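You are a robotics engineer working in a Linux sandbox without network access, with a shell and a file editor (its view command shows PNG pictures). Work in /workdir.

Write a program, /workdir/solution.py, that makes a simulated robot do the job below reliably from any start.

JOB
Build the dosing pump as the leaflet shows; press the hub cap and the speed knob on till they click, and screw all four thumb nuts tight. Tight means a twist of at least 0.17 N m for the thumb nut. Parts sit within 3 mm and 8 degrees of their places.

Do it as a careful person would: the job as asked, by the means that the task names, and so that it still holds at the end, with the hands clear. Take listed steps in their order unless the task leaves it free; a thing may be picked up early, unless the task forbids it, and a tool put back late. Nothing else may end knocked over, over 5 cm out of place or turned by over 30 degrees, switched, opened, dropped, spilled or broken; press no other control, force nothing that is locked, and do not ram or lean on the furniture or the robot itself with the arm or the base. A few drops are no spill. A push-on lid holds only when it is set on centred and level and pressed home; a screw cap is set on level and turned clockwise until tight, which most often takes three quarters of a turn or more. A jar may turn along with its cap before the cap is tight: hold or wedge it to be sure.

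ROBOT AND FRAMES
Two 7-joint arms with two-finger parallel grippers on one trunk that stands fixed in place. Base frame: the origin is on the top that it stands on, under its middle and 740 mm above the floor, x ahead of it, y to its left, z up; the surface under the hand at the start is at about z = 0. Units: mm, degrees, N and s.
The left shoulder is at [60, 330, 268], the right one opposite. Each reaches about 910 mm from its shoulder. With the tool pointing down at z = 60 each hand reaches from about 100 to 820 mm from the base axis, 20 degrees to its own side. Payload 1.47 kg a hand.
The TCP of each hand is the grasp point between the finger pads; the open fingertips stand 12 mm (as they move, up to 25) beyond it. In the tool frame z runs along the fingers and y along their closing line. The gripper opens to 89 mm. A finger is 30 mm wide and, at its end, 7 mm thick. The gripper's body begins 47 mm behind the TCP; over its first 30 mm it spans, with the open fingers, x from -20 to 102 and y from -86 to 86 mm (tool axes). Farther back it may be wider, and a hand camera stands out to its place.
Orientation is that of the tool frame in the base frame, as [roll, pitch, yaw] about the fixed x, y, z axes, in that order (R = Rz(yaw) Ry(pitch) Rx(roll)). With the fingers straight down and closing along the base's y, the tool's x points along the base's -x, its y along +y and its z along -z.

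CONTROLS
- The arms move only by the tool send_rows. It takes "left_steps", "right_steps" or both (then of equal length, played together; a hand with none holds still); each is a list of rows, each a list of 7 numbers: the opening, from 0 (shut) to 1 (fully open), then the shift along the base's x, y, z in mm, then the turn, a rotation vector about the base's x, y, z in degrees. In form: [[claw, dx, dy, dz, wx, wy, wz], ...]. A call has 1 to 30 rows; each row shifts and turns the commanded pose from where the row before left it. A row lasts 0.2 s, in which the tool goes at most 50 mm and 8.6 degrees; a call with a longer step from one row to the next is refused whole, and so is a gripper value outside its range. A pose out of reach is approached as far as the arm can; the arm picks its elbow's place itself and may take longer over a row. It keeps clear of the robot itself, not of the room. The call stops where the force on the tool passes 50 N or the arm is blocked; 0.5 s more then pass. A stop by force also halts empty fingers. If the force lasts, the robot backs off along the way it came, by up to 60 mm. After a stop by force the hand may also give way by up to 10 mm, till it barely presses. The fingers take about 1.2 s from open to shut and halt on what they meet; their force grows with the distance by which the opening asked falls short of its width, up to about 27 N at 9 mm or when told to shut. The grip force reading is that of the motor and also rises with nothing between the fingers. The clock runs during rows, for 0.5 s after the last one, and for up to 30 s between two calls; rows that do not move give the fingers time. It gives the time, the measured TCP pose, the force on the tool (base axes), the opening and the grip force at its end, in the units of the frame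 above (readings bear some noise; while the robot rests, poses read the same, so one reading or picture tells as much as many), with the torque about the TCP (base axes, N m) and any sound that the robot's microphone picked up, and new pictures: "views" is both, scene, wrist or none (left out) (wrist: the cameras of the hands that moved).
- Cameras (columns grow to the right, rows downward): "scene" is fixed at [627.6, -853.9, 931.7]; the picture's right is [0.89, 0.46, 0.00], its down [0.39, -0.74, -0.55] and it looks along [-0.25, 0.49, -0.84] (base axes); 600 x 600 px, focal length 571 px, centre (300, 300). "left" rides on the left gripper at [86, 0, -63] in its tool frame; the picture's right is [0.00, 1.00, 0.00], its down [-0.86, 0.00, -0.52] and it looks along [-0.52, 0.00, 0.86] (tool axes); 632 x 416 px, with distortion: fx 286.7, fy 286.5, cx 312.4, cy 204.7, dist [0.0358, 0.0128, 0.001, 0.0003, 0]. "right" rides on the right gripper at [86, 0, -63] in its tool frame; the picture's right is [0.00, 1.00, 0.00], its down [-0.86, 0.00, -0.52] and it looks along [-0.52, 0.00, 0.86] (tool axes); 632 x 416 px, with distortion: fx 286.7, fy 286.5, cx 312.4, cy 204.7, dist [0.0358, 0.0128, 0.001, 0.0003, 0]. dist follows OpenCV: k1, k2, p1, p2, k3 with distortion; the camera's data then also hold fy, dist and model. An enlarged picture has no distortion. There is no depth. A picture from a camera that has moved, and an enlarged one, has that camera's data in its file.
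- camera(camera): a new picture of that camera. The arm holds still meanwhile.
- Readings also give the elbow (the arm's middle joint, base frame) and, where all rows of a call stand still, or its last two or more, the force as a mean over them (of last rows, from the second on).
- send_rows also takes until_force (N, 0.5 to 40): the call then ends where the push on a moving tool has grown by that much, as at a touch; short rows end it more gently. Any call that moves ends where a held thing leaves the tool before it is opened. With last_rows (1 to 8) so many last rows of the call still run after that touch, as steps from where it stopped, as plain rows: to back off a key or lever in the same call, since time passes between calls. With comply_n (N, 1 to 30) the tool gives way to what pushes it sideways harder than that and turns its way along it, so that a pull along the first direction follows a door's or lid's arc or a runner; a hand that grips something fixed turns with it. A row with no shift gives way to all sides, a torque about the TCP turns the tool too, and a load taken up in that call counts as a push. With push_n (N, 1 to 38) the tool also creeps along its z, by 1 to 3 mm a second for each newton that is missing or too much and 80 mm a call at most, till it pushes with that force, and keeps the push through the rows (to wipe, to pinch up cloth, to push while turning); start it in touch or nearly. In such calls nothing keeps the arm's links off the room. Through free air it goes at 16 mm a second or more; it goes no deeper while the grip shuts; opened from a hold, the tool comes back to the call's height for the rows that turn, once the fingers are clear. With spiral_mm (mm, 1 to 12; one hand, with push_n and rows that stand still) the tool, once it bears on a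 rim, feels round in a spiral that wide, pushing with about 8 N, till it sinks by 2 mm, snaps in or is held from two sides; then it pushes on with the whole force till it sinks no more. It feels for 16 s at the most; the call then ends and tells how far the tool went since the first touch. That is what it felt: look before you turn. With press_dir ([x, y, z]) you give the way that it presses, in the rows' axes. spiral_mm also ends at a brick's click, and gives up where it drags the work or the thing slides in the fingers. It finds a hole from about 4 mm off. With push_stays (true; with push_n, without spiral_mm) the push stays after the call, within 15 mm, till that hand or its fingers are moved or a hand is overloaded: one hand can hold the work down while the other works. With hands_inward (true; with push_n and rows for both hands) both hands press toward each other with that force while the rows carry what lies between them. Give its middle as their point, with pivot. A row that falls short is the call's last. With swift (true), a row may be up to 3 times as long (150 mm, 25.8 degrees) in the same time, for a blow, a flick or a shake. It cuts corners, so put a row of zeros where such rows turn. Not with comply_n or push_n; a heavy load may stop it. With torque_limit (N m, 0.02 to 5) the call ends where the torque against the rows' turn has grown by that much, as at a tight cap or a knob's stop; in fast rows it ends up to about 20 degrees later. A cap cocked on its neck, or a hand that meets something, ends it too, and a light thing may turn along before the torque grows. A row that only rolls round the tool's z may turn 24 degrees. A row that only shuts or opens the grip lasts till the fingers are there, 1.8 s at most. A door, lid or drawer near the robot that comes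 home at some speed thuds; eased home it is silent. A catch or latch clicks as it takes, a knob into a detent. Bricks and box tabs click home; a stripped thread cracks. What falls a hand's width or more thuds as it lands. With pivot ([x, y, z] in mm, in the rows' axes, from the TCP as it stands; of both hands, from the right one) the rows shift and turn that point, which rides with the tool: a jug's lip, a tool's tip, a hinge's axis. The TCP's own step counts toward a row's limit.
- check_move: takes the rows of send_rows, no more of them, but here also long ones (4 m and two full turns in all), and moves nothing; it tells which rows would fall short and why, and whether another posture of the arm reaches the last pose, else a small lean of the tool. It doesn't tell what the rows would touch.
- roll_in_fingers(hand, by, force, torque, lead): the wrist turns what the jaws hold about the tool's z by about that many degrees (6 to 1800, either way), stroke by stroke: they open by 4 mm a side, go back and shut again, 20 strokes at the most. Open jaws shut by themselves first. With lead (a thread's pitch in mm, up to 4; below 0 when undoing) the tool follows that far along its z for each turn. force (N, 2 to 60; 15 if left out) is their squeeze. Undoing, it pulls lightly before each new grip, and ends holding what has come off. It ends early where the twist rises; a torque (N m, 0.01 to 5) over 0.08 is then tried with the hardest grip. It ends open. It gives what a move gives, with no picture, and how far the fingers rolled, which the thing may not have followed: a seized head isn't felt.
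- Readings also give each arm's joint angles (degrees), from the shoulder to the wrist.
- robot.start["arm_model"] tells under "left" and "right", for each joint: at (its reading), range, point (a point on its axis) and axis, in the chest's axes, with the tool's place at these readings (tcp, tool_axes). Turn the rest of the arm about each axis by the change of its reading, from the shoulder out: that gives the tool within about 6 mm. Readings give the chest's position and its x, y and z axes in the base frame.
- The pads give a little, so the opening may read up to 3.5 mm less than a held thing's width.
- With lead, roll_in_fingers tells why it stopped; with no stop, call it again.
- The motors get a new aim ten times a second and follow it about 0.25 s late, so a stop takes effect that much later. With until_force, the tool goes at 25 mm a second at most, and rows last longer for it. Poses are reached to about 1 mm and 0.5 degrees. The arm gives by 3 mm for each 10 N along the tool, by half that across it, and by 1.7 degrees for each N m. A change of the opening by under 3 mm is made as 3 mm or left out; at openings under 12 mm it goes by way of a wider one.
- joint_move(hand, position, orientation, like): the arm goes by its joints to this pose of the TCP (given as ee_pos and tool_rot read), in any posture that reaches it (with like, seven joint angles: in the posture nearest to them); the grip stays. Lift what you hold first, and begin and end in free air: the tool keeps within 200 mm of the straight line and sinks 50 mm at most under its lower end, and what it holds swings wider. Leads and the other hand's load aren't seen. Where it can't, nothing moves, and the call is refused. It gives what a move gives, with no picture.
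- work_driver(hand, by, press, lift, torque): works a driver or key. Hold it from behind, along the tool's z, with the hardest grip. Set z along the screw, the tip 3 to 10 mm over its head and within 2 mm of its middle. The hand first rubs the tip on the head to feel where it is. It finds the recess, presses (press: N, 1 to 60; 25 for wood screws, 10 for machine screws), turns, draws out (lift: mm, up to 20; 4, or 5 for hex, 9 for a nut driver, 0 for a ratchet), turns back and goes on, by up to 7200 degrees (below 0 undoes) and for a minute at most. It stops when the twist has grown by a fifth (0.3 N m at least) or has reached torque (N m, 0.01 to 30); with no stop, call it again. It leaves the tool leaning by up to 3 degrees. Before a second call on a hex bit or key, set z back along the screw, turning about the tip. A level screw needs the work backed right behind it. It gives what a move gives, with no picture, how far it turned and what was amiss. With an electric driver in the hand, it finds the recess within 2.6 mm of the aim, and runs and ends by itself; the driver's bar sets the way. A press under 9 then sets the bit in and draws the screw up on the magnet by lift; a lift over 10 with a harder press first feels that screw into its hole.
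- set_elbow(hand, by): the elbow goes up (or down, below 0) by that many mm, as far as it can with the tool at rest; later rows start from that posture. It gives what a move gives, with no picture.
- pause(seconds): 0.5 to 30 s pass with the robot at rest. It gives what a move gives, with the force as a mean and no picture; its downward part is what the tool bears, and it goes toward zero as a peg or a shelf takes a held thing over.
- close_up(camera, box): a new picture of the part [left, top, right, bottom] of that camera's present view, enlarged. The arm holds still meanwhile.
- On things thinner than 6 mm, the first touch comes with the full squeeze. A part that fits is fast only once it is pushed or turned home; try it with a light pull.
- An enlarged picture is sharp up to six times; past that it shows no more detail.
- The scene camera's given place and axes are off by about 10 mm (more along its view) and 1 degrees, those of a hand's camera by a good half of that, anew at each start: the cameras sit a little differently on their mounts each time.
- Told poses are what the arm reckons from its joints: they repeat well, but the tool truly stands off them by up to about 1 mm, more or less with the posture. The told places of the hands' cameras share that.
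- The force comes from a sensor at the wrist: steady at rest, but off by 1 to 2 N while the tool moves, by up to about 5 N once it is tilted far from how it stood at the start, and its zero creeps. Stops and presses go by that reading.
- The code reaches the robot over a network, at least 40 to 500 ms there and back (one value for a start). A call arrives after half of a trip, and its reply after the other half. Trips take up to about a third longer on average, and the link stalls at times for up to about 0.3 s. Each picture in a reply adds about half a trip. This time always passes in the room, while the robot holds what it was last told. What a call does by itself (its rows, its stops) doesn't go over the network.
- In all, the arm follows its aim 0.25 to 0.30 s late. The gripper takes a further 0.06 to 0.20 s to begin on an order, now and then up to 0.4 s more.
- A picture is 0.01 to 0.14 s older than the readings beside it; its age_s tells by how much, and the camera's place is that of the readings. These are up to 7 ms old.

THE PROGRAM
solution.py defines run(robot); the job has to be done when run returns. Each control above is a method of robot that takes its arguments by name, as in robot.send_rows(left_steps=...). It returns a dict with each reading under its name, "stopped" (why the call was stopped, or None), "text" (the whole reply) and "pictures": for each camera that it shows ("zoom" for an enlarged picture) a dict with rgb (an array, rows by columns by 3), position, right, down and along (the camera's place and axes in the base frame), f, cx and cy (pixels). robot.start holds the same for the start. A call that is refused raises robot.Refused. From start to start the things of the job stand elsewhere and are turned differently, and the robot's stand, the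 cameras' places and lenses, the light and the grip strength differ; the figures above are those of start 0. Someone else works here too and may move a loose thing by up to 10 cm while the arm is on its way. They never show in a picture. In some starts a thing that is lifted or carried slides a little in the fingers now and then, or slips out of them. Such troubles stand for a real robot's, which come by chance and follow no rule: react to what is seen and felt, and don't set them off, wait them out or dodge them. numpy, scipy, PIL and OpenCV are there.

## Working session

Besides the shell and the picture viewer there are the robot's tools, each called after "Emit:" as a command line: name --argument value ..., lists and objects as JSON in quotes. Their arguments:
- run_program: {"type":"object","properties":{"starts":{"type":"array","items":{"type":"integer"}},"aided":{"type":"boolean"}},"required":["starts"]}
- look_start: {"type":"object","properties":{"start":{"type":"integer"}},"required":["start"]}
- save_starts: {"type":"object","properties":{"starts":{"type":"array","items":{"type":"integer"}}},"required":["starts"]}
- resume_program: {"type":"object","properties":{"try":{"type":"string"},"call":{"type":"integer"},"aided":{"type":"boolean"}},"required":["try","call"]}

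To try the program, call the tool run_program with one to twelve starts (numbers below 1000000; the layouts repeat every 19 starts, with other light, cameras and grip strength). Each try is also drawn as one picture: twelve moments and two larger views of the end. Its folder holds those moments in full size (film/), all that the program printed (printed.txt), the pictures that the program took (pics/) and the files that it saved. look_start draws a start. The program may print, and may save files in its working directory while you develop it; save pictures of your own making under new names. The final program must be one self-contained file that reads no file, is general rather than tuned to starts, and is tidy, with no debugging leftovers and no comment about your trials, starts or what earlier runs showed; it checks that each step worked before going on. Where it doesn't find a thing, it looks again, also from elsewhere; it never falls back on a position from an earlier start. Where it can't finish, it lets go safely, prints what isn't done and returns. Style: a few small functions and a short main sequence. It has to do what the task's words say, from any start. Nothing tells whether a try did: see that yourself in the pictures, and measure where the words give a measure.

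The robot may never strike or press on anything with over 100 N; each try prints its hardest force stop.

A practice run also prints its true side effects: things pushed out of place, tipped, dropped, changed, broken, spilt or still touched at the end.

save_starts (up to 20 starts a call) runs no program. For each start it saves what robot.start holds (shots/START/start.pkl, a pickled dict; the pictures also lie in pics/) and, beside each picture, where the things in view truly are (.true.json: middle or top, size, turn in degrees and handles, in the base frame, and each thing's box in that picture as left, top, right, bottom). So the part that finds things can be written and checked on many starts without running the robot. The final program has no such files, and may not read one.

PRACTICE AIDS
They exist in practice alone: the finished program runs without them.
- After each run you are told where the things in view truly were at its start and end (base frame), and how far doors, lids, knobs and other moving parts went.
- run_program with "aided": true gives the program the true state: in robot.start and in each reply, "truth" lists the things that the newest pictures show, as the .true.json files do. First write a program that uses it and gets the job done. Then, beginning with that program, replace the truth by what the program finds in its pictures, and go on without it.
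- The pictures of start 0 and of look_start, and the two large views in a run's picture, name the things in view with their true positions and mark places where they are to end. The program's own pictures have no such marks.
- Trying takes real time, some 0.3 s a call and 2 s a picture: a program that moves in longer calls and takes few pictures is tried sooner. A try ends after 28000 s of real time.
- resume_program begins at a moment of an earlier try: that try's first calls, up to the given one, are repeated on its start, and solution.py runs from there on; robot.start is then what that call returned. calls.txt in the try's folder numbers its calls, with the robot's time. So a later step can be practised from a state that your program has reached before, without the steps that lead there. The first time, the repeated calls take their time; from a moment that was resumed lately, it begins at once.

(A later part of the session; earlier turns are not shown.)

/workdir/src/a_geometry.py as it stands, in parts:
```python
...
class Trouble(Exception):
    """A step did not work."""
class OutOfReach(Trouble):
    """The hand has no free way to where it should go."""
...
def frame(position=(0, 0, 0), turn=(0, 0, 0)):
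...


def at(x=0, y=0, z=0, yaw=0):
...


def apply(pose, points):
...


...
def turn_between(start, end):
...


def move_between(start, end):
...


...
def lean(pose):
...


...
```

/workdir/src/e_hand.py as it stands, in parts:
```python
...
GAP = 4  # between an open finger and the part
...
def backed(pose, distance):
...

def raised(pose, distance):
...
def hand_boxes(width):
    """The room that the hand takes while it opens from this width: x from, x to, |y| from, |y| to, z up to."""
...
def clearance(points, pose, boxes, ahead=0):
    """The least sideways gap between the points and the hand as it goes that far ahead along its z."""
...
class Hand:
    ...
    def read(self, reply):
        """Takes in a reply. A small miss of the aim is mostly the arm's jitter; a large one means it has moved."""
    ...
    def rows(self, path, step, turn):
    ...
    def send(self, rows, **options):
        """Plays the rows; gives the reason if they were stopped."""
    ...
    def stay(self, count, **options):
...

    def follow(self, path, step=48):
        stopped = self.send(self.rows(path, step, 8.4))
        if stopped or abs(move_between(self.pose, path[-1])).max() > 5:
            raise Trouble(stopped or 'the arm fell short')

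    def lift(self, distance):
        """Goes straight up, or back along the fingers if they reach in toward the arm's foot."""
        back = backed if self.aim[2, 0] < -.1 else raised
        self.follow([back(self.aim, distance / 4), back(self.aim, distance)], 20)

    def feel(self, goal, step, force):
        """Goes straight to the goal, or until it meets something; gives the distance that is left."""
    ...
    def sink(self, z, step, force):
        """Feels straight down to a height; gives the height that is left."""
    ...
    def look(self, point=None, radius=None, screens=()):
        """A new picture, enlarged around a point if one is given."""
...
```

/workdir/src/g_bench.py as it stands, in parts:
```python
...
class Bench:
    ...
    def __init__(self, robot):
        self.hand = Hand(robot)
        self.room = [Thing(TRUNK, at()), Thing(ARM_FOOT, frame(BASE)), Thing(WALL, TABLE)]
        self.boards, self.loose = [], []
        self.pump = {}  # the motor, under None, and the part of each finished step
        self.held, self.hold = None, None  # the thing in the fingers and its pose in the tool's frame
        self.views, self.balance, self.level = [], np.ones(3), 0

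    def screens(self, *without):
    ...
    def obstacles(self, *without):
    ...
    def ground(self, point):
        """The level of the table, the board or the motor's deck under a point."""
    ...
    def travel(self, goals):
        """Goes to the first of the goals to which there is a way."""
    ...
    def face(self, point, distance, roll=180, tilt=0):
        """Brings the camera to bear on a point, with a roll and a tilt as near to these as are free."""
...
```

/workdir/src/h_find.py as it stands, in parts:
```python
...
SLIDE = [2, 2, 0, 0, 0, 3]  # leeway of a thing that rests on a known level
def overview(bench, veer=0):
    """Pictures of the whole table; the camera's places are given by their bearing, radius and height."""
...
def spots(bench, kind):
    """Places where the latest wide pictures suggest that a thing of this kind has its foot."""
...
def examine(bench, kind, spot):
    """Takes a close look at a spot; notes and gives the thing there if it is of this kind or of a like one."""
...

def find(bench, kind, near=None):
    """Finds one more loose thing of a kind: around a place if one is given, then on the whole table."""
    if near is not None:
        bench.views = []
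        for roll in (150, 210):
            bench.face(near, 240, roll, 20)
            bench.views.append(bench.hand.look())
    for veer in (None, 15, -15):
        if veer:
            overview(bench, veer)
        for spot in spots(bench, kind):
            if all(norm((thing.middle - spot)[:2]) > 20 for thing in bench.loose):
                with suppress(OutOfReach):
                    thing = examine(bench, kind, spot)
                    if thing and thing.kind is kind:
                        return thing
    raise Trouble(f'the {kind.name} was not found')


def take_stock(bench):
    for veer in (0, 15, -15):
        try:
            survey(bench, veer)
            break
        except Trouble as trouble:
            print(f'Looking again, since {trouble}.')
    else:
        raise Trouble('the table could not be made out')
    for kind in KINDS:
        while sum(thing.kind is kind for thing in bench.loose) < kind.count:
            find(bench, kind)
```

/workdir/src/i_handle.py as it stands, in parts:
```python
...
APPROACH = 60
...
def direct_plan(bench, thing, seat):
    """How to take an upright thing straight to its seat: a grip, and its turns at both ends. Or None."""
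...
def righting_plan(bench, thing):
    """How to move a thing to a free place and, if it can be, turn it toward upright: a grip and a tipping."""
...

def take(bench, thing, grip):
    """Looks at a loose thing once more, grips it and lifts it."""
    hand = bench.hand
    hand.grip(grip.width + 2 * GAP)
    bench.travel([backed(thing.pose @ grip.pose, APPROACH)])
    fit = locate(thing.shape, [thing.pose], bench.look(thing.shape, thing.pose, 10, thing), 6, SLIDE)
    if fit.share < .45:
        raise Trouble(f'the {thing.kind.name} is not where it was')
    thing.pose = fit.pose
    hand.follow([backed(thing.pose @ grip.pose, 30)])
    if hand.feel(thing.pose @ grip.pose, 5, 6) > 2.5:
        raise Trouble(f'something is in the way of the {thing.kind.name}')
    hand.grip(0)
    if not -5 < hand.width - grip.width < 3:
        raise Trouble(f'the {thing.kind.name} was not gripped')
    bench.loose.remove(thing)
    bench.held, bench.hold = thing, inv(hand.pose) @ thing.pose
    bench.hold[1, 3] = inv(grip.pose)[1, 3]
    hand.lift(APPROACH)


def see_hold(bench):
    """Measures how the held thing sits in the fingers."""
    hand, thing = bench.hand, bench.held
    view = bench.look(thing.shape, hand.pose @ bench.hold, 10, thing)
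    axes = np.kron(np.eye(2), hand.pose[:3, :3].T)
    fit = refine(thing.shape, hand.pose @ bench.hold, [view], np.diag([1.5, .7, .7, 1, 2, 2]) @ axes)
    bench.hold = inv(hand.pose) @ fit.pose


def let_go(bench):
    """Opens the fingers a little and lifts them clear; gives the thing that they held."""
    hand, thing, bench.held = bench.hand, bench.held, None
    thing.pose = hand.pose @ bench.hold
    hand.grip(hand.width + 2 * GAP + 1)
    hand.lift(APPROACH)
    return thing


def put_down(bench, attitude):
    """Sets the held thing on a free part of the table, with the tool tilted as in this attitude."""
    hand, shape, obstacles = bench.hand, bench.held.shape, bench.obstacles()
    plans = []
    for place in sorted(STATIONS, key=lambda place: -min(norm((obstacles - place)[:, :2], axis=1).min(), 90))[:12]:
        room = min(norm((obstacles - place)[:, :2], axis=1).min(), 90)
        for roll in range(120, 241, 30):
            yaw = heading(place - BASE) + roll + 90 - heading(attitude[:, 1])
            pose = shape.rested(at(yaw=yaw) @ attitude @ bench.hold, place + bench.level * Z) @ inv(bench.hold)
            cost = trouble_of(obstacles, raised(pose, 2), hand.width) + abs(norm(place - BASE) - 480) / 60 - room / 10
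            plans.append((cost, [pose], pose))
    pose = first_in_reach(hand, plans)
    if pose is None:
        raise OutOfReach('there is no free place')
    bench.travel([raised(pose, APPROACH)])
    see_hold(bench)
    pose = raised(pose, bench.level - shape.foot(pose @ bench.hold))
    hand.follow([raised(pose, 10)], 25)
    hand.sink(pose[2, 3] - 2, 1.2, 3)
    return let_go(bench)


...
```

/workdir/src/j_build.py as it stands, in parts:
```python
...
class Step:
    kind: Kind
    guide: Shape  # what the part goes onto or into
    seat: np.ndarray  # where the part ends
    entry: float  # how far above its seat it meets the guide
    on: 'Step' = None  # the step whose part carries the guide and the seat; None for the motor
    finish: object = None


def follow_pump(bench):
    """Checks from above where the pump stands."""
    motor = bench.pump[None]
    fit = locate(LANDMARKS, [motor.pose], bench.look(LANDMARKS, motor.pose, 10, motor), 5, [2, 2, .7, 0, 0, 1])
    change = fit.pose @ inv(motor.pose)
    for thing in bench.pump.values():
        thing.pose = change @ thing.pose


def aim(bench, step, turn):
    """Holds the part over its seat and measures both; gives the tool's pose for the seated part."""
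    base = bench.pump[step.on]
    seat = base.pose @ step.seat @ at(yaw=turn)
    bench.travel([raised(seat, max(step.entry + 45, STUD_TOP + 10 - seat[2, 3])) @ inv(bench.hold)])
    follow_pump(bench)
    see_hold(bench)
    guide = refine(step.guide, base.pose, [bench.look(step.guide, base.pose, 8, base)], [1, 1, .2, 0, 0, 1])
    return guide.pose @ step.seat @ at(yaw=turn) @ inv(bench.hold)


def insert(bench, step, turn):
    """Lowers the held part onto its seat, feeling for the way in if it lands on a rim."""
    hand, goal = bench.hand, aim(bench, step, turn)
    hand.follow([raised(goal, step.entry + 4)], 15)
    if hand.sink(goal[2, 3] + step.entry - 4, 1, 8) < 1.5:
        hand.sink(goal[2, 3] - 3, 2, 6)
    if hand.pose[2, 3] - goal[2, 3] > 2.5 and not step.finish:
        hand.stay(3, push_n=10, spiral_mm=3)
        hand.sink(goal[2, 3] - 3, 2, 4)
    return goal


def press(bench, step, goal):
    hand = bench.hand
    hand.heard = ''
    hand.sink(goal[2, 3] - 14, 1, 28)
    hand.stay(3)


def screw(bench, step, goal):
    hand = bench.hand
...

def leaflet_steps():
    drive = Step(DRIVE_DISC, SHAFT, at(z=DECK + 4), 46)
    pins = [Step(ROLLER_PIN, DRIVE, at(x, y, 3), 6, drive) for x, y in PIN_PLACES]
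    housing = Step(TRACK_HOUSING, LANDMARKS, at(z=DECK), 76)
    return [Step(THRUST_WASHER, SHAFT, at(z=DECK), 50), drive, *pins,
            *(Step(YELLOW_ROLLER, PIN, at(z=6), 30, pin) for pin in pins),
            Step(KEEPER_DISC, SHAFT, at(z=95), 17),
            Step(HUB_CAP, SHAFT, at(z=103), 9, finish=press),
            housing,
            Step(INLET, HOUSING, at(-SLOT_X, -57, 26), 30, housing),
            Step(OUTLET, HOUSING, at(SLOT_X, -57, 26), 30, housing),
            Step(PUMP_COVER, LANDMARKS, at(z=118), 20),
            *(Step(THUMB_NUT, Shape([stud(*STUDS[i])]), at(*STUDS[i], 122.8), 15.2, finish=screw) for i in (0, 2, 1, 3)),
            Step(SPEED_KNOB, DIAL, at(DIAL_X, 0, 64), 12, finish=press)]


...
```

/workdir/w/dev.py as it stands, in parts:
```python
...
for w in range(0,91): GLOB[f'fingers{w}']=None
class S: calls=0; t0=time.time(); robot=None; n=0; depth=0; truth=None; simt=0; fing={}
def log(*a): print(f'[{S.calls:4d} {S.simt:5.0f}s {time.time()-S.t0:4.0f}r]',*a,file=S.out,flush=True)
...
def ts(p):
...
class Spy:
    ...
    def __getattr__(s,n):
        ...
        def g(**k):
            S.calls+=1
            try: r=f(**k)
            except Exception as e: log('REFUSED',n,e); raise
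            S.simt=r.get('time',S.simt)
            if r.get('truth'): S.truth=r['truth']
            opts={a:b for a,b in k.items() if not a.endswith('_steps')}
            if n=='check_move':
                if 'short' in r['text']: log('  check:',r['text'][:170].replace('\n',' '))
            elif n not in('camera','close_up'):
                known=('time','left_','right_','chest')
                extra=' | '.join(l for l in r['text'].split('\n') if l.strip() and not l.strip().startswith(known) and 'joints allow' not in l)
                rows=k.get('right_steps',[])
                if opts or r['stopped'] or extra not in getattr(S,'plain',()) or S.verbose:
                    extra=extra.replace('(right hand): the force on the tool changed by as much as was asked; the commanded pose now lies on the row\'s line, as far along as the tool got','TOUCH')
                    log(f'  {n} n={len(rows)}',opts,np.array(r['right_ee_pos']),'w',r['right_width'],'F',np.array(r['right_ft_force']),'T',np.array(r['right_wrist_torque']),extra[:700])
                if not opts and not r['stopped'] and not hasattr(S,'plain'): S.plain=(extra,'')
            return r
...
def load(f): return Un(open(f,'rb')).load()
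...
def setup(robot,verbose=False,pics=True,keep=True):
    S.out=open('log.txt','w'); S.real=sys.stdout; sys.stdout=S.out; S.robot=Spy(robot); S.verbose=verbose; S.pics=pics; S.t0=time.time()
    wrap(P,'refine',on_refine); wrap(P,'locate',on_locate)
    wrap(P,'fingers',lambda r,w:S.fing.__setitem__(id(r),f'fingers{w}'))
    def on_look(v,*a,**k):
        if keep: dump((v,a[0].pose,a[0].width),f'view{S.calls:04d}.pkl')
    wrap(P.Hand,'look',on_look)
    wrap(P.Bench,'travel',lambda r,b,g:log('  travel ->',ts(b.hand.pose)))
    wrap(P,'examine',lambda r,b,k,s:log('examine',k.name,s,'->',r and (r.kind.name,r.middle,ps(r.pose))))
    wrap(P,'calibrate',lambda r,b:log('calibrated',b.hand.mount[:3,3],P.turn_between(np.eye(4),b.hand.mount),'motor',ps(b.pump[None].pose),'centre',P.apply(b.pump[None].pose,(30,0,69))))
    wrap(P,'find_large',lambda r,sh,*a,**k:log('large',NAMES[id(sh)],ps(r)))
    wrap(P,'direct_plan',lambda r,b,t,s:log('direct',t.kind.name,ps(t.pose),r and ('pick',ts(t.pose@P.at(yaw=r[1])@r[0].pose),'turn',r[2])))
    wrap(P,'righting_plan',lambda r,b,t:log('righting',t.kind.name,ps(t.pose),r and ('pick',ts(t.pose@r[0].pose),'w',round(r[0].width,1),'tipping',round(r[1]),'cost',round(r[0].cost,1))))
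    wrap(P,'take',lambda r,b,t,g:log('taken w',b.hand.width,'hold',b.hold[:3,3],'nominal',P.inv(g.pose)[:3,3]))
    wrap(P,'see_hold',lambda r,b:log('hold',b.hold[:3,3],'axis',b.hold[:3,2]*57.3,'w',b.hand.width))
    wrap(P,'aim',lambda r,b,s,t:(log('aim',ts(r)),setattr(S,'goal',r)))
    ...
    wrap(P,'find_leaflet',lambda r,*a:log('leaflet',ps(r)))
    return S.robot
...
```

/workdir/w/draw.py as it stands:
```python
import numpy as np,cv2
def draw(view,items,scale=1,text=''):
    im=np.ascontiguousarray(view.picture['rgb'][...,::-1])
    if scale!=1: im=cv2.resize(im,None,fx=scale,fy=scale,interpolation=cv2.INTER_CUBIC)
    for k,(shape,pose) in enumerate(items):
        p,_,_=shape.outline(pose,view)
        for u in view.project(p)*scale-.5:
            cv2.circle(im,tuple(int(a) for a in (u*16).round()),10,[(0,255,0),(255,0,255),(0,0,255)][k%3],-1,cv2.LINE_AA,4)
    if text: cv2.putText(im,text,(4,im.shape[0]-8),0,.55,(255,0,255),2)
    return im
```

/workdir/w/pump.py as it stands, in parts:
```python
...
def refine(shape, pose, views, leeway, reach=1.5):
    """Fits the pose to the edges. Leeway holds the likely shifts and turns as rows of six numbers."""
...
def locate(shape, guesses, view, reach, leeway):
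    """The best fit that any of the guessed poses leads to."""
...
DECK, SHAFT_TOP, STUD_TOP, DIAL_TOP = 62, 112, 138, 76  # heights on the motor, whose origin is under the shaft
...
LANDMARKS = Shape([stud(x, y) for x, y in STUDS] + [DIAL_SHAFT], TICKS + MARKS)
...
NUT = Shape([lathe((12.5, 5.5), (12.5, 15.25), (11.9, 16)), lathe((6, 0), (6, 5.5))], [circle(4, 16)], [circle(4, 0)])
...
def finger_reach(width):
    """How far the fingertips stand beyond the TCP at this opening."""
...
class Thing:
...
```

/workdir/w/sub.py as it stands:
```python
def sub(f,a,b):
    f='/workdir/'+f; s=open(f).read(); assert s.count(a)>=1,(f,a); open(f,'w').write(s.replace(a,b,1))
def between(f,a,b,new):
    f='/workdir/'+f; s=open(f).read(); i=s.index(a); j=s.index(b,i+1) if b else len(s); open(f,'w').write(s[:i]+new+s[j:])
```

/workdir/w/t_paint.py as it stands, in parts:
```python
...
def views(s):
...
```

View /workdir/w/m1.png

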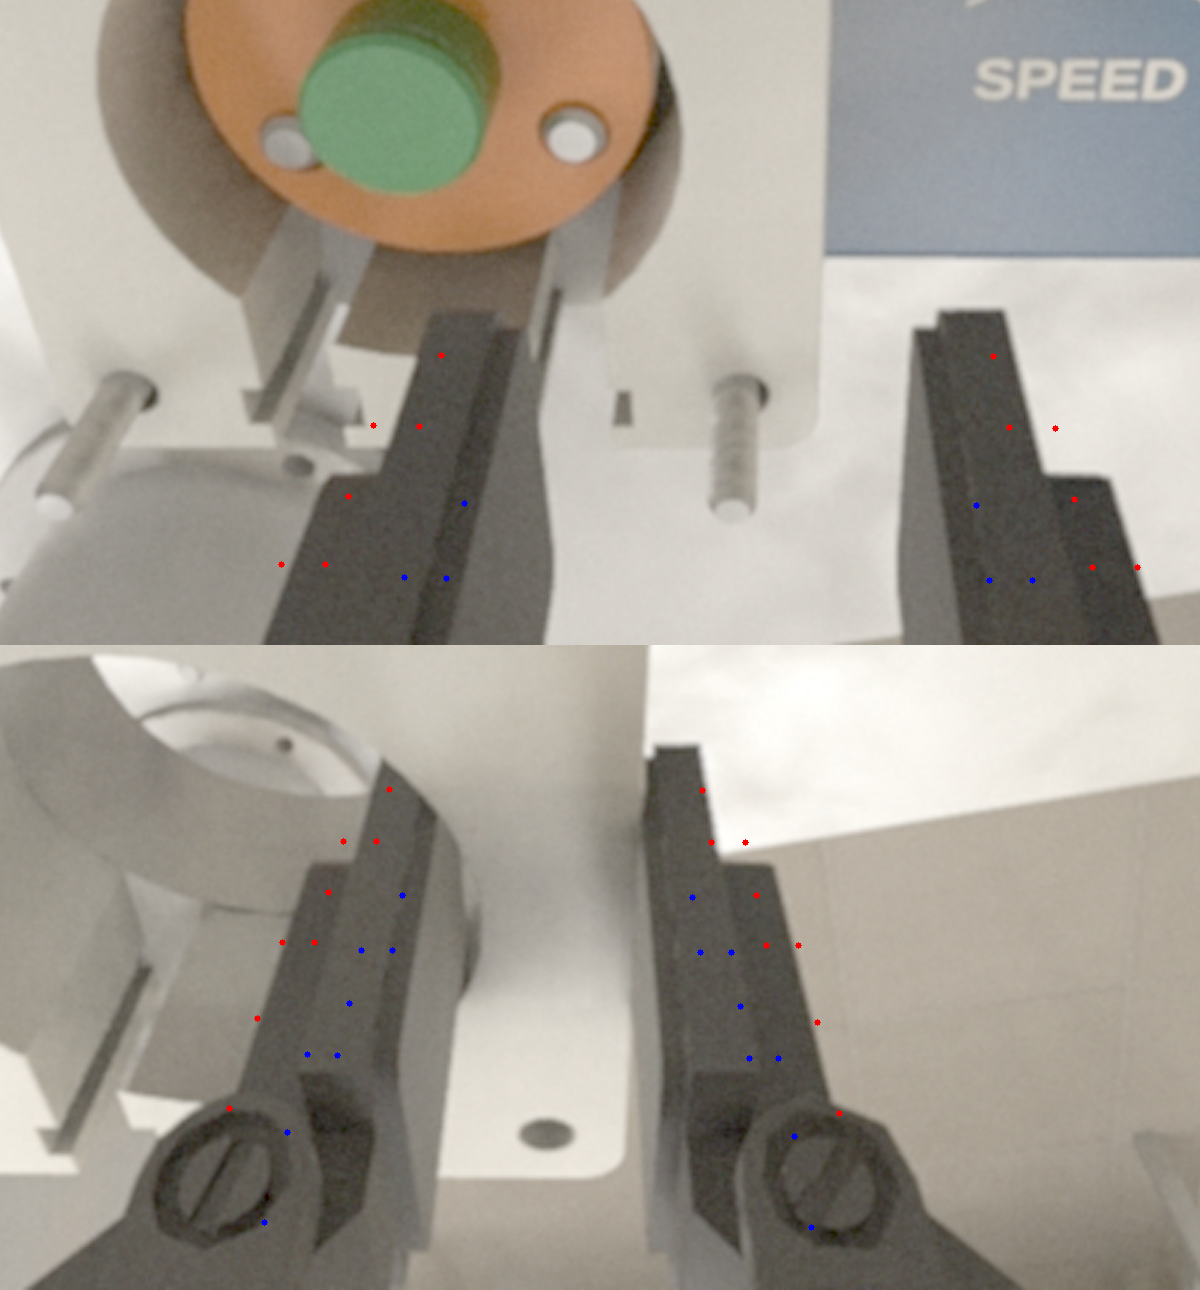

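```bash
cd /workdir && cat > /tmp/e1.py <<'EOF'
import sys; sys.path.insert(0,'/workdir/w')
from sub import *
sub('src/a_geometry.py','GAP = 4','GAP = 3') if 'GAP = 4' in open('/workdir/src/a_geometry.py').read() else sub('src/e_hand.py','GAP = 4','GAP = 3')
between('src/e_hand.py','    def follow(self','    def lift(','''    def follow(self, path, step=48):
        stopped = self.send(self.rows(path, step, 8.4))
        if not stopped and 1.5 < abs(move_between(self.pose, path[-1])).max() < 12:
            stopped = self.send(self.rows(path[-1:], step, 8.4))
        if stopped or abs(move_between(self.pose, path[-1])).max() > 5:
            raise Trouble(f'the arm {stopped or "fell short"}')

''')
sub('src/g_bench.py','''        self.views, self.balance, self.level = [], np.ones(3), 0
''','''        self.last_seen = None  # where the thing last handled should be
        self.views, self.balance, self.level = [], np.ones(3), 0

    def lacks(self, kind):
        return sum(thing.kind is kind for thing in self.loose + list(self.pump.values())) < kind.count

    def seat(self, step):
        return self.pump[step.on].pose @ step.seat

    def shift_pump(self, pose):
        change = pose @ inv(self.pump[None].pose)
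        for thing in self.pump.values():
            thing.pose = change @ thing.pose
''')
between('src/h_find.py','def find(bench','def take_stock','''def leads(bench, kind, near):
    """Spots worth a close look: around a place if one is given, then on the whole table from new sides."""
    if near is not None:
        yield np.append(near[:2], bench.ground(near))
        bench.views = []
        for roll in (150, 210):
            with suppress(OutOfReach):
                bench.face(np.append(near[:2], bench.ground(near)), 240, roll, 20)
                bench.views.append(bench.hand.look())
    for veer in (15, -15, None):
        if bench.views:
            yield from spots(bench, kind)
        if veer:
            overview(bench, veer)


def find(bench, kind, near=None):
    """Finds one more loose thing of a kind."""
    for spot in leads(bench, kind, near):
        if all(norm((thing.middle - spot)[:2]) > 20 for thing in bench.loose):
            with suppress(OutOfReach):
                thing = examine(bench, kind, spot)
                if thing and thing.kind is kind:
                    return
    raise Trouble(f'the {kind.name} was not found')


''')
sub('src/h_find.py','while sum(thing.kind is kind for thing in bench.loose) < kind.count:','while bench.lacks(kind):')
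between('src/i_handle.py','def take(','def put_down(','''def take(bench, thing, grip):
    """Looks at a loose thing once more, grips it and lifts it."""
    hand = bench.hand
    hand.grip(grip.width + 2 * GAP)
    bench.travel([backed(thing.pose @ grip.pose, APPROACH)])
    bench.loose.remove(thing)
    bench.last_seen = thing.middle
    fit = locate(thing.shape, [thing.pose], bench.look(thing.shape, thing.pose, 10), 6, SLIDE)
    if fit.share < .45:
        raise Trouble(f'the {thing.kind.name} is not where it was')
    hand.follow([backed(fit.pose @ grip.pose, 30)])
    if hand.feel(fit.pose @ grip.pose, 5, 6) > 2.5:
        raise Trouble(f'something is in the way of the {thing.kind.name}')
    hand.grip(0)
    if not -5 < hand.width - grip.width < 3:
        raise Trouble(f'the {thing.kind.name} was not gripped')
    bench.held, bench.hold = thing, inv(hand.pose) @ fit.pose
    bench.hold[1, 3] = inv(grip.pose)[1, 3]
    hand.lift(APPROACH)


def see_hold(bench):
    """Measures how the held thing sits in the fingers, where it may have slid or swung; tells if it was seen."""
    hand, thing = bench.hand, bench.held
    view = bench.look(thing.shape, hand.pose @ bench.hold, 12, thing)
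    leeway = np.diag([1.5, .7, .7, 1, 2, 2]) @ np.kron(np.eye(2), hand.pose[:3, :3].T)
    fit = refine(thing.shape, hand.pose @ bench.hold, [view], leeway)
    if fit.share < .6:
        pads = at(z=finger_reach(hand.width) - 6)
        slips = itertools.product(range(-6, 7, 3), range(-3, 10, 3), range(-16, 17, 8))
        guesses = [hand.pose @ pads @ frame((x, 0, z), swung * Y) @ inv(pads) @ bench.hold for x, z, swung in slips]
        slipped = max((refine(thing.shape, guess, [view], leeway) for guess in guesses), key=lambda fit: fit.merit)
        fit = slipped if slipped.share > fit.share + .08 else fit
    if fit.share > .4:
        bench.hold = inv(hand.pose) @ fit.pose
    return fit.share > .4


def let_go(bench):
    """Opens the fingers a little and lifts them clear."""
    hand = bench.hand
    bench.last_seen = apply(hand.pose @ bench.hold, bench.held.shape.middle)
    bench.held = None
    hand.grip(hand.width + 2 * GAP)
    hand.lift(APPROACH)


''')
between('src/i_handle.py','    hand.follow([raised(pose, 10)], 25)',None,'''    hand.follow([raised(pose, 14)], 25)
    hand.sink(pose[2, 3] - 3, 1.5, 3)
    let_go(bench)


def rearrange(bench, things):
    """Moves one of these tipped or hemmed-in things to a free place, and nearer to upright if it can."""
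    for thing in things:
        plan = righting_plan(bench, thing)
        if plan:
            grip, tipping = plan
            take(bench, thing, grip)
            return put_down(bench, thing.pose @ grip.pose @ frame(turn=tipping * Y))
    raise OutOfReach(f'the {things[0].kind.name} cannot be gripped where it lies')


def fetch(bench, kind, seat):
    """Gets a part into the fingers in a grip that suits its seat; gives its turn on the seat."""
    for _ in range(6):
        while bench.lacks(kind):
            find(bench, kind, bench.last_seen)
        things = [thing for thing in bench.loose if thing.kind is kind]
        for thing in things:
            plan = direct_plan(bench, thing, seat)
            if plan:
                grip, spin, turn = plan
                thing.pose = thing.pose @ at(yaw=spin)
                take(bench, thing, grip)
                return turn
        rearrange(bench, things)
    raise Trouble(f'the {kind.name} could not be stood upright')


def free_hand(bench):
    """Sets down what the fingers still hold, or else lifts them clear."""
    hand = bench.hand
    hand.stay(2)
    if bench.held and hand.width < 3:
        bench.held, bench.last_seen = None, hand.pose[:3, 3]
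    if not bench.held and hand.claw == 0:
        hand.grip(hand.width + 2 * GAP)
    if hand.pose[2, 3] < 220:
        hand.lift(min(APPROACH + 25, 230 - hand.pose[2, 3]))
    if bench.held:
        upright = inv(bench.hold)
        put_down(bench, upright if lean(upright) > 155 else hand.pose)
''')
between('src/j_build.py','def follow_pump','def leaflet_steps','''def follow_pump(bench):
    """Checks from above where the pump stands."""
    motor = bench.pump[None]
    fit = locate(LANDMARKS, [motor.pose], bench.look(LANDMARKS, motor.pose, 10, motor), 5, [2, 2, .7, 0, 0, 1])
    if fit.share < .35:
        raise Trouble('the pump is not where it was')
    bench.shift_pump(fit.pose)


def aim(bench, step, turn):
    """Holds the part over its seat and measures both; gives the tool's pose for the seated part."""
    base, seat = bench.pump[step.on], bench.seat(step) @ at(yaw=turn)
    bench.travel([raised(seat, max(step.entry + 45, STUD_TOP + 10 - seat[2, 3])) @ inv(bench.hold)])
    follow_pump(bench)
    guide = refine(step.guide, base.pose, [bench.look(step.guide, base.pose, 8, base)], [1, 1, .2, 0, 0, 1])
    seen = see_hold(bench)
    goal = guide.pose @ step.seat @ at(yaw=turn) @ inv(bench.hold)
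    if not seen or clearance(bench.obstacles(), raised(goal, 2.5), hand_boxes(bench.hand.width)) < -1:
        raise Trouble(f'the {step.kind.name} has shifted in the fingers')
    return goal


def insert(bench, step, turn):
    """Lowers the held part onto its guide, feeling for the way in if it lands on a rim; gives its goal."""
    hand = bench.hand
    for _ in range(3):
        goal = aim(bench, step, turn)
        hand.follow([raised(goal, step.entry + 4)], 15)
        if hand.sink(goal[2, 3] + step.entry - 4, 1, 8) < 1.5:
            hand.sink(goal[2, 3] - 3, 2, 6)
        if hand.pose[2, 3] - goal[2, 3] > step.short:
            hand.stay(3, push_n=10, spiral_mm=3)
            hand.sink(goal[2, 3] - 3, 2, 4)
        if hand.width < 3:
            raise Trouble(f'the {step.kind.name} has slipped out')
        if hand.pose[2, 3] - goal[2, 3] <= step.short:
            return goal
        hand.lift(goal[2, 3] + step.entry + 20 - hand.pose[2, 3])
    raise Trouble(f'the {step.kind.name} does not go in')


def press(bench, step, goal):
    hand = bench.hand
    hand.heard = ''
    hand.sink(goal[2, 3] - 14, 1, 28)


def screw(bench, step, goal):
    hand = bench.hand
    for _ in range(2):
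        hand.read(hand.robot.roll_in_fingers(hand='right', by=360, force=20, torque=.25, lead=1))
        fit = refine(NUT, hand.pose @ bench.hold, [bench.look(NUT, hand.pose @ bench.hold, 10, bench.held)], [.7, .7, 1.5, 1, 1, 2], 2.5)


def check_seat(bench, step, turn):
    """Looks whether the part sits in its place, from another side if need be, and notes it."""
    shape, seat = step.kind.shape, bench.seat(step) @ at(yaw=turn)
    for roll in (120, 240, None):
        fit = refine(shape, seat, [bench.look(shape, seat, 10)], [.7, .7, 1.5, 1, 1, 2], 2.5)
        if fit.share > .45 and norm((fit.pose - seat)[:3, 3]) < 2.8 and norm(turn_between(seat, fit.pose)) < 7:
            bench.pump[step] = Thing(shape, fit.pose, step.kind)
            return
        if roll:
            bench.face(apply(seat, shape.middle), 60 + shape.radius, roll)
    raise Trouble(f'the {step.kind.name} is not in its place')


def mount(bench, step):
    """Does one step of the leaflet; after a mishap it frees the hand and starts the step over."""
    for attempt in range(7):
        try:
            if attempt:
                free_hand(bench)
            turn = fetch(bench, step.kind, bench.seat(step))
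            goal = insert(bench, step, turn)
            if step.finish:
                step.finish(bench, step, goal)
            let_go(bench)
            return check_seat(bench, step, turn)
        except Trouble as trouble:
            print(f'Trying again, since {trouble}.')
    raise Trouble(f'the {step.kind.name} could not be mounted')


''')
sub('src/j_build.py','''    finish: object = None
''','''    short: float = 2.5  # how far above its seat a light push may leave it
    finish: object = None
''')
sub('src/j_build.py','9, finish=press','9, short=4, finish=press')
sub('src/j_build.py','15.2, finish=screw','15.2, short=16, finish=screw')
sub('src/j_build.py','12, finish=press','12, short=10, finish=press')
EOF
python3 /tmp/e1.py && python3 w/build.py && python3 w/mk.py 018_start0 12 15
```

```text
[ 404   631s  269r] CHECKPOINT 12 call 404
```

Emit:
resume_program --try "018_start0" --call 404

```text
start 0: the program ran to its end; ended at 2613 s after 4842 calls; force stops 0; side effects: none; picture: runs/020_start0/film.png
truly, at the start (base frame, mm): pump motor middle [307.0, -331.0, 69.0], turned -59.0 degrees; thrust washer middle [318.0, -79.0, 22.0], turned -48.0 degrees; drive disc middle [221.0, 29.0, 25.0], turned -48.0 degrees; roller pin middle [169.0, -18.0, 22.0], turned -48.0 degrees; roller middle [297.0, 39.0, 10.0], turned -30.0 degrees; roller pin middle [202.0, -55.0, 22.0], turned -48.0 degrees; roller middle [409.0, -272.0, 10.0], turned 71.0 degrees; roller pin middle [235.0, -92.0, 22.0], turned -48.0 degrees; roller middle [417.0, -180.0, 10.0], turned -148.0 degrees; keeper disc middle [271.0, -27.0, 24.0], turned -48.0 degrees; track housing middle [534.0, -311.0, 28.0], turned -115.0 degrees; inlet fitting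 middle [509.0, -541.0, 15.0], turned -129.0 degrees; outlet fitting middle [733.0, -569.0, 15.0], turned 27.0 degrees; pump cover middle [666.0, -399.0, 30.0], turned -41.0 degrees; speed knob middle [456.0, -390.0, 9.0], turned 128.0 degrees; thumb nut middle [783.0, -539.0, 8.0], turned -49.0 degrees
truly, at the end (base frame, mm): pump motor middle [307.0, -331.0, 69.0], turned -59.0 degrees; drive disc middle [292.0, -306.0, 70.0], turned -177.0 degrees; roller pin middle [309.0, -294.0, 87.0], turned -88.0 degrees; roller middle [293.0, -327.0, 85.0], turned -50.0 degrees; roller pin middle [293.0, -327.0, 87.0], turned -31.0 degrees; keeper disc middle [292.0, -306.0, 98.0], turned -56.0 degrees; track housing middle [292.0, -306.0, 90.0], turned -59.0 degrees; inlet fitting middle [232.0, -322.0, 102.0], turned -59.0 degrees; outlet fitting middle [251.0, -352.0, 102.0], turned -59.0 degrees; pump cover middle [291.0, -306.0, 128.0], turned -59.0 degrees; hub cap middle [292.0, -305.0, 110.0], turned 43.0 degrees; speed knob middle [456.0, -390.0, 9.0], turned 128.0 degrees; thumb nut middle [783.0, -539.0, 8.0], turned -49.0 degrees; thumb nut middle [347.0, -319.0, 135.0], turned 69.0 degrees; thumb nut middle [385.0, -474.0, 8.0], turned 130.0 degrees; thumb nut middle [543.0, -588.0, 8.0], turned -179.0 degrees
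CRASH ast):
  File "/workdir/w/dev.py", line 100, in guarded
    try: f()
         ~^^
  File "solution.py", line 8, in main
    log('=== STEP',i,st.kind.name); P.mount(b,st); checkpoint(b,i+1)
                                    ~~~~~~~^^^^^^
  File "/workdir/w/pump.py", line 1320, in mount
    raise Trouble(f'the {step.kind.name} could not be mounted')
pump.Trouble: the thumb nut could not be mounted
```

```bash
cd /workdir; grep -v "check:" runs/020_start0/log.txt | cut -c1-520 | grep -v "travel ->" | head -130 | tail -112
```

```text
[ 404     0s    0r] === STEP 12 outlet fitting
[ 406     0s    0r] direct outlet fitting (731.2,-567.1,0.2 y26.7 l0.0) ('pick', '(735.7,-576.1,34.3 roll317 tilt-0.0 wr719)', 'turn', 0)
[ 407   635s    1r]   send_rows n=2 {} [ 225.4 -325.8  186.5] w 24.0 F [-0.1  0.2 -0.2] T [-0.04 -0.02  0.  ] 
[ 410   640s    4r]   fit#107 FITTING (731.1,-567.1,0.2 y26.8 l0.0) d=[-0.13  0.05  0.  ] t=[0.  0.  0.1] share=0.70 len=217
[ 412   643s    6r]   send_rows n=6 {'until_force': 6} [ 735.7 -576.8   34.4] w 24.0 F [-0.4 -0.3  0.3] T [ 0.02 -0.04  0.02] 
[ 412   643s    6r]   feel left 0.8 off goal [ 0.12 -0.8   0.1 ] [-0.09 -0.27 -0.16]
[ 414   647s    8r] taken w 18.0 hold [10.29 -0.   33.38] nominal [10.  -0.  34.1]
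[ 417   651s   12r]   fit#108 LANDMARKS (291.6,-306.0,0.2 y-58.5 l0.0) d=[-0.27 -0.16 -0.09] t=[0.   0.   0.03] share=0.67 len=249
[ 418   651s   13r]   fit#109 HOUSING (292.0,-306.5,62.2 y-58.3 l0.1) d=[ 0.1   0.1  -0.19] t=[-0.   -0.    0.16] share=0.73 len=544
[ 419   651s   14r]   fit#110 FITTING (253.0,-351.9,162.6 y-58.6 l0.7) d=[ 0.02 -0.35  0.25] t=[ 0.34 -0.58 -0.27] share=0.61 len=172
[ 419   651s   14r] hold [10.3   0.33 33.1 ] axis [ -0.77   0.09 -57.29] w 18.0
[ 419   651s   14r] aim (244.2,-356.6,121.3 roll219 tilt-0.7 wr188)
[ 421   657s   17r]   send_rows n=9 {'until_force': 8} [ 244.4 -356.2  147.3] w 18.0 F [-0.3  0.3 -0.2] T [-0.04 -0.03  0.  ] 
[ 421   657s   17r]   feel left 0.5 off goal [ 0.15  0.42 25.99] [-0.02 -0.3  -0.11]
[ 422   661s   20r]   send_rows n=15 {'until_force': 6} [ 244.2 -356.7  121.9] w 18.0 F [-0.2  0.   0.4] T [-0.01 -0.05  0.  ] stopped in row 15 TOUCH
[ 422   661s   20r]   feel left 3.6 off goal [-0.05 -0.08  0.59] [-0.01 -0.22 -0.08]
[ 425   664s   23r]   fit#111 FITTING (253.0,-351.7,88.6 y-58.1 l0.0) d=[ 0.35 -0.03  0.3 ] t=[-0.04  0.11  0.29] share=0.79 len=102
[ 425   664s   23r] CHECKPOINT 13 call 425
[ 425   664s   23r] === STEP 13 cover
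[ 427   664s   23r] direct cover (665.8,-399.6,20.2 y49.5 l0.0) ('pick', '(665.8,-399.6,52.3 roll191 tilt-0.0 wr610)', 'turn', 180)
[ 431   672s   27r]   fit#112 COVER (665.8,-399.8,20.2 y139.4 l0.0) d=[ 0.02 -0.13  0.  ] t=[ 0.    0.   -0.05] share=0.67 len=750
[ 433   676s   29r]   send_rows n=6 {'until_force': 6} [ 665.5 -399.3   52.1] w 28.0 F [-0.3  0.3  0. ] T [-0.05 -0.04  0.01] 
[ 433   676s   29r]   feel left 0.6 off goal [-0.34  0.47 -0.16] [-0.12  0.19  0.16]
[ 435   680s   31r] taken w 22.0 hold [ 0.32 -0.   31.8 ] nominal [ 0.   -0.   32.06]
[ 438   683s   34r]   fit#113 LANDMARKS (291.4,-306.3,0.3 y-58.4 l0.0) d=[-0.18 -0.3   0.02] t=[0.   0.   0.08] share=0.67 len=159
[ 439   683s   35r]   fit#114 LANDMARKS (291.4,-306.2,0.3 y-58.4 l0.0) d=[ 0.02  0.04 -0.  ] t=[ 0.    0.   -0.04] share=0.69 len=158
[ 440   683s   36r]   fit#115 COVER (291.8,-306.1,183.3 y121.7 l0.1) d=[ 0.27 -0.54  0.69] t=[-0.23  0.17  0.11] share=0.63 len=630
[ 440   683s   36r] hold [ 0.69  0.51 31.11] axis [ -0.09  -0.27 -57.3 ] w 22.0
[ 440   683s   36r] aim (290.9,-305.7,149.4 roll161 tilt-0.1 wr232)
[ 442   689s   39r]   send_rows n=8 {'until_force': 8} [ 291.1 -306.2  165.3] w 22.0 F [-0.3  0.3 -0.8] T [-0.05 -0.03  0.01] 
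[ 442   689s   39r]   feel left 0.4 off goal [ 0.22 -0.48 15.94] [-0.1   0.11  0.14]
[ 443   692s   42r]   send_rows n=10 {'until_force': 6} [ 291.7 -305.8  150. ] w 22.0 F [-0.4  0.4  0.5] T [-0.02  0.02  0.  ] stopped in row 10 TOUCH
[ 443   692s   42r]   feel left 3.7 off goal [ 0.82 -0.08  0.64] [-0.08  0.08  0.11]
[ 446   696s   46r]   fit#116 COVER (292.3,-307.2,119.4 y121.6 l0.2) d=[ 0.9  -0.9   1.19] t=[ 0.11 -0.17 -0.04] share=0.55 len=704
[ 446   696s   46r] CHECKPOINT 14 call 446
[ 446   696s   46r] === STEP 14 thumb nut
[ 448   696s   47r] direct thumb nut (720.6,-302.3,0.2 y-0.2 l0.0) ('pick', '(720.6,-302.3,30.2 roll222 tilt-0.0 wr661)', 'turn', 240)
[ 452   702s   50r]   fit#117 NUT (720.3,-302.2,0.2 y-135.1 l0.0) d=[-0.33  0.1   0.  ] t=[0.   0.   0.14] share=0.74 len=208
[ 454   706s   51r]   send_rows n=6 {'until_force': 6} [ 720.4 -302.2   29.7] w 30.8 F [-0.2  0.2 -0.2] T [-0.04 -0.04  0.01] 
[ 454   706s   51r]   feel left 0.5 off goal [ 0.09 -0.03 -0.49] [0.   0.14 0.09]
[ 456   710s   54r] taken w 24.4 hold [-0.04  0.   30.1 ] nominal [ 0.    0.   29.99]
[ 459   713s   57r]   fit#118 LANDMARKS (291.7,-306.6,0.3 y-58.5 l0.0) d=[ 0.29 -0.31 -0.01] t=[ 0.    0.   -0.08] share=0.66 len=228
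[ 460   713s   58r]   fit#119 guide14 (291.8,-306.4,0.3 y-58.5 l0.0) d=[ 0.06  0.17 -0.  ] t=[ 0.  0. -0.] share=0.73 len=42
[ 461   713s   59r]   fit#120 NUT (346.2,-319.9,183.7 y-178.6 l0.6) d=[ 0.46 -0.55  0.45] t=[ 0.12  0.51 -0.02] share=0.83 len=138
[ 461   713s   59r] hold [ 0.33  0.54 29.65] axis [  0.51   0.14 -57.3 ] w 24.4
[ 461   713s   59r] aim (346.2,-319.0,152.7 roll179 tilt0.5 wr284)
[ 463   719s   64r]   send_rows n=9 {'until_force': 8} [ 346.  -319.1  163.9] w 24.4 F [ 0.1  0.6 -0.3] T [-0.03 -0.05  0.01] 
[ 463   719s   64r]   feel left 0.1 off goal [-0.15 -0.11 11.21] [-0.15  0.   -0.1 ]
[ 464   721s   68r]   send_rows n=8 {'until_force': 6} [ 346.5 -318.8  159.5] w 24.4 F [-0.4  0.2  0.2] T [-0.04 -0.04  0.01] stopped in row 5 TOUCH
[ 464   721s   68r]   feel left 9.8 off goal [0.35 0.19 6.81] [-0.01  0.   -0.07]
[ 465   741s  100r]   roll_in_fingers n=0 {'hand': 'right', 'by': 360, 'force': 20, 'torque': 0.25, 'lead': 1} [ 346.9 -318.9  158.1] w 37.2 F [-0.6  0.2 -0.2] T [-0.03 -0.08  0.01] fingers rolled: 360.0 | strokes: 3
[ 466   741s  100r]   fit#121 NUT (346.5,-319.4,128.2 y1.3 l0.1) d=[-0.16 -0.85 -0.29] t=[0.41 0.92 0.02] share=0.79 len=172
[ 467   770s  136r]   roll_in_fingers n=0 {'hand': 'right', 'by': 360, 'force': 20, 'torque': 0.25, 'lead': 1} [ 346.5 -319.   156.3] w 35.6 F [-0.6  0.2 -0.2] T [-0.02 -0.08  0.01] fingers rolled: 360.0 | strokes: 3
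[ 468   770s  137r]   fit#122 NUT (346.3,-319.6,127.4 y1.0 l0.2) d=[ 0.21 -0.93  0.78] t=[ 0.54  0.77 -0.02] share=0.79 len=172
[ 471   773s  139r]   fit#123 NUT (346.7,-319.6,126.9 y-178.5 l0.6) d=[-0.09  0.15  3.84] t=[ 0.16 -0.56 -0.01] share=0.65 len=209
Trying again, since there is no free way.
Trying again, since the thumb nut was not found.
Trying again, since the thumb nut was not found.
Trying again, since the thumb nut was not found.
Trying again, since the thumb nut was not found.
Trying again, since the thumb nut was not found.
Trying again, since the thumb nut was not found.
Traceback (most recent call last):
  File "/workdir/w/dev.py", line 100, in guarded
    try: f()
         ~^^
  File "solution.py", line 8, in main
    log('=== STEP',i,st.kind.name); P.mount(b,st); checkpoint(b,i+1)
                                    ~~~~~~~^^^^^^
  File "/workdir/w/pump.py", line 1320, in mount
    raise Trouble(f'the {step.kind.name} could not be mounted')
pump.Trouble: the thumb nut could not be mounted
[5246  2331s 2460r] CRASH
[5246  2331s 2460r] END
```

```bash
cd /workdir && awk '/fit#123/{f=1} f' runs/020_start0/log.txt | head -8 | cut -c1-600; grep -c "check:" runs/020_start0/log.txt; grep "check:" runs/020_start0/log.txt | sed 's/.*(row [0-9]*: //' | cut -c1-50 | sed 's/[0-9.]\+/N/g' | sort | uniq -c
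```

```text
[ 471   773s  139r]   fit#123 NUT (346.7,-319.6,126.9 y-178.5 l0.6) d=[-0.09  0.15  3.84] t=[ 0.16 -0.56 -0.01] share=0.65 len=209
[ 472   773s  140r]   check: right hand would fall short: row 7, 8, 9, 10, 11, 12, 13, 14, 15, 16, 17, 18, 19 (row 7: joint 2, 7 at its end (1 is at the shoulder); short by 2.0 mm and 14.0 degrees; a
[ 473   773s  141r]   check: right hand would fall short: row 6, 7, 8, 9, 10, 11, 12, 13, 14, 15, 16, 17, 18, 19 (row 6: joint 2, 7 at its end (1 is at the shoulder); short by 2.0 mm and 4.0 degrees;
[ 474   773s  141r]   check: right hand would fall short: row 7, 8, 9, 10, 11, 12, 13, 14, 15, 16, 17, 18, 19 (row 7: joint 2, 7 at its end (1 is at the shoulder); short by 1.0 mm and 6.0 degrees; an
[ 475   773s  142r]   check: right hand would fall short: row 9, 10, 11, 12, 13, 14, 15, 16, 17, 18, 19, 20, 21, 22, 23, 24 (row 9: joint 2, 7 at its end (1 is at the shoulder); short by 1.0 mm and 8
[ 476   773s  143r]   check: right hand would fall short: row 9, 10, 11, 12, 13, 14, 15, 16, 17, 18, 19, 20, 21, 22, 23, 24, 25 (row 9: joint 2, 7 at its end (1 is at the shoulder); short by 1.0 mm a
[ 477   773s  143r]   check: right hand would fall short: row 7, 8, 9, 10, 11, 12, 13, 14, 15, 16, 17 (row 7: joint 2, 7 at its end (1 is at the shoulder); short by 1.0 mm and 3.0 degrees; another po
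[ 478   773s  144r]   check: right hand would fall short: row 6, 7, 8, 9, 10, 11, 12, 13, 14, 15, 16, 17, 18, 19, 20 (row 6: joint 2, 7 at its end (1 is at the shoulder); short by 1.0 mm and 6.0 degr
4750
    168 joint N, N at its end (N is at the shoulder); shor
      3 joint N, N, N at its end (N is at the shoulder); s
     27 the arm would meet the robot's body; short
     52 the arm would meet the robot's body; short by
    102 the arm would meet the robot's body; short by 
   1934 the arm would meet the robot's body; short by N
   2464 the arm would meet the robot's body; short by N 
```

```bash
cd /workdir && cat > /tmp/e1.py <<'EOF'
import sys; sys.path.insert(0,'/workdir/w')
from sub import *
sub('w/dev.py',"            S.calls+=1\n","            S.calls+=1\n            if S.calls>S.limit or S.shorts>S.maxshort: raise KeyboardInterrupt('budget')\n")
sub('w/dev.py',"class S: calls=0;","class S: limit=2500; shorts=0; maxshort=150; calls=0;")
sub('w/dev.py',"if 'short' in r['text']: log('  check:',r['text'][:170]","if 'short' in r['text']: S.shorts+=1; log('  check:',r['text'][r['text'].find('(row'):][:170]")
sub('w/dev.py',"'T',np.array(r['right_wrist_torque']),","'T',np.array(r['right_wrist_torque']),*(['J',np.array(r['right_joint angles']).round()] if S.verbose or n!='send_rows' else []),")
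sub('w/dev.py',"            if r.get('truth'): S.truth=r['truth']\n","            if r.get('truth'): S.truth=r['truth']\n            S.joints=r.get('right_joint angles',getattr(S,'joints',0))\n")
sub('w/dev.py',"log('  travel ->',ts(b.hand.pose))","log('  travel ->',ts(b.hand.pose),np.round(S.joints))")
EOF
python3 /tmp/e1.py; cat > solution.py <<'EOF'
def run(robot):
    print(robot.start['right_joint angles'], robot.start['right_tool_rot'], robot.start['right_elbow'])
    for by in (360,1800,1800):
        r=robot.roll_in_fingers(hand='right', by=by, force=20, torque=.25, lead=1)
        print(r['text'])
    r=robot.camera(camera='scene')
    r=robot.camera(camera='right')
EOF
python3 - <<'EOF'
import pickle
s=pickle.load(open('/workdir/shots/0/start.pkl','rb'))
print(s['arm_model']['right'])
EOF
```

```text
{'at': [-59.67, -21.5, 21.47, 113.08, 7.68, 87.1, 140.03], 'range': [[-175.0, 175.0], [-116.0, 118.0], [-175.0, 175.0], [-3.0, 181.0], [-175.0, 175.0], [-95.0, 178.0], [-175.0, 175.0]], 'point': [[60.0, -330.0, 0.0], [60.0, -330.0, 0.0], [5.8, -237.3, 272.6], [45.3, -266.8, 290.6], [317.2, -481.1, 349.8], [317.2, -481.1, 349.8], [375.3, -529.9, 252.8]], 'axis': [[0.0, 0.0, 1.0], [0.8631, 0.505, 0.0], [-0.1851, 0.3164, 0.9304], [0.6313, 0.7639, -0.1342], [0.7655, -0.6415, -0.0509], [0.6423, 0.7665, -0.0007], [-0.0006, -0.0004, -1.0]], 'slides': [False, False, False, False, False, False, False], 'tcp': [375.3, -530.0, 103.0], 'tool_axes': [[-1.0, -0.0001, 0.0006], [-0.0001, 1.0, -0.0004], [-0.0006, -0.0004, -1.0]]}
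```

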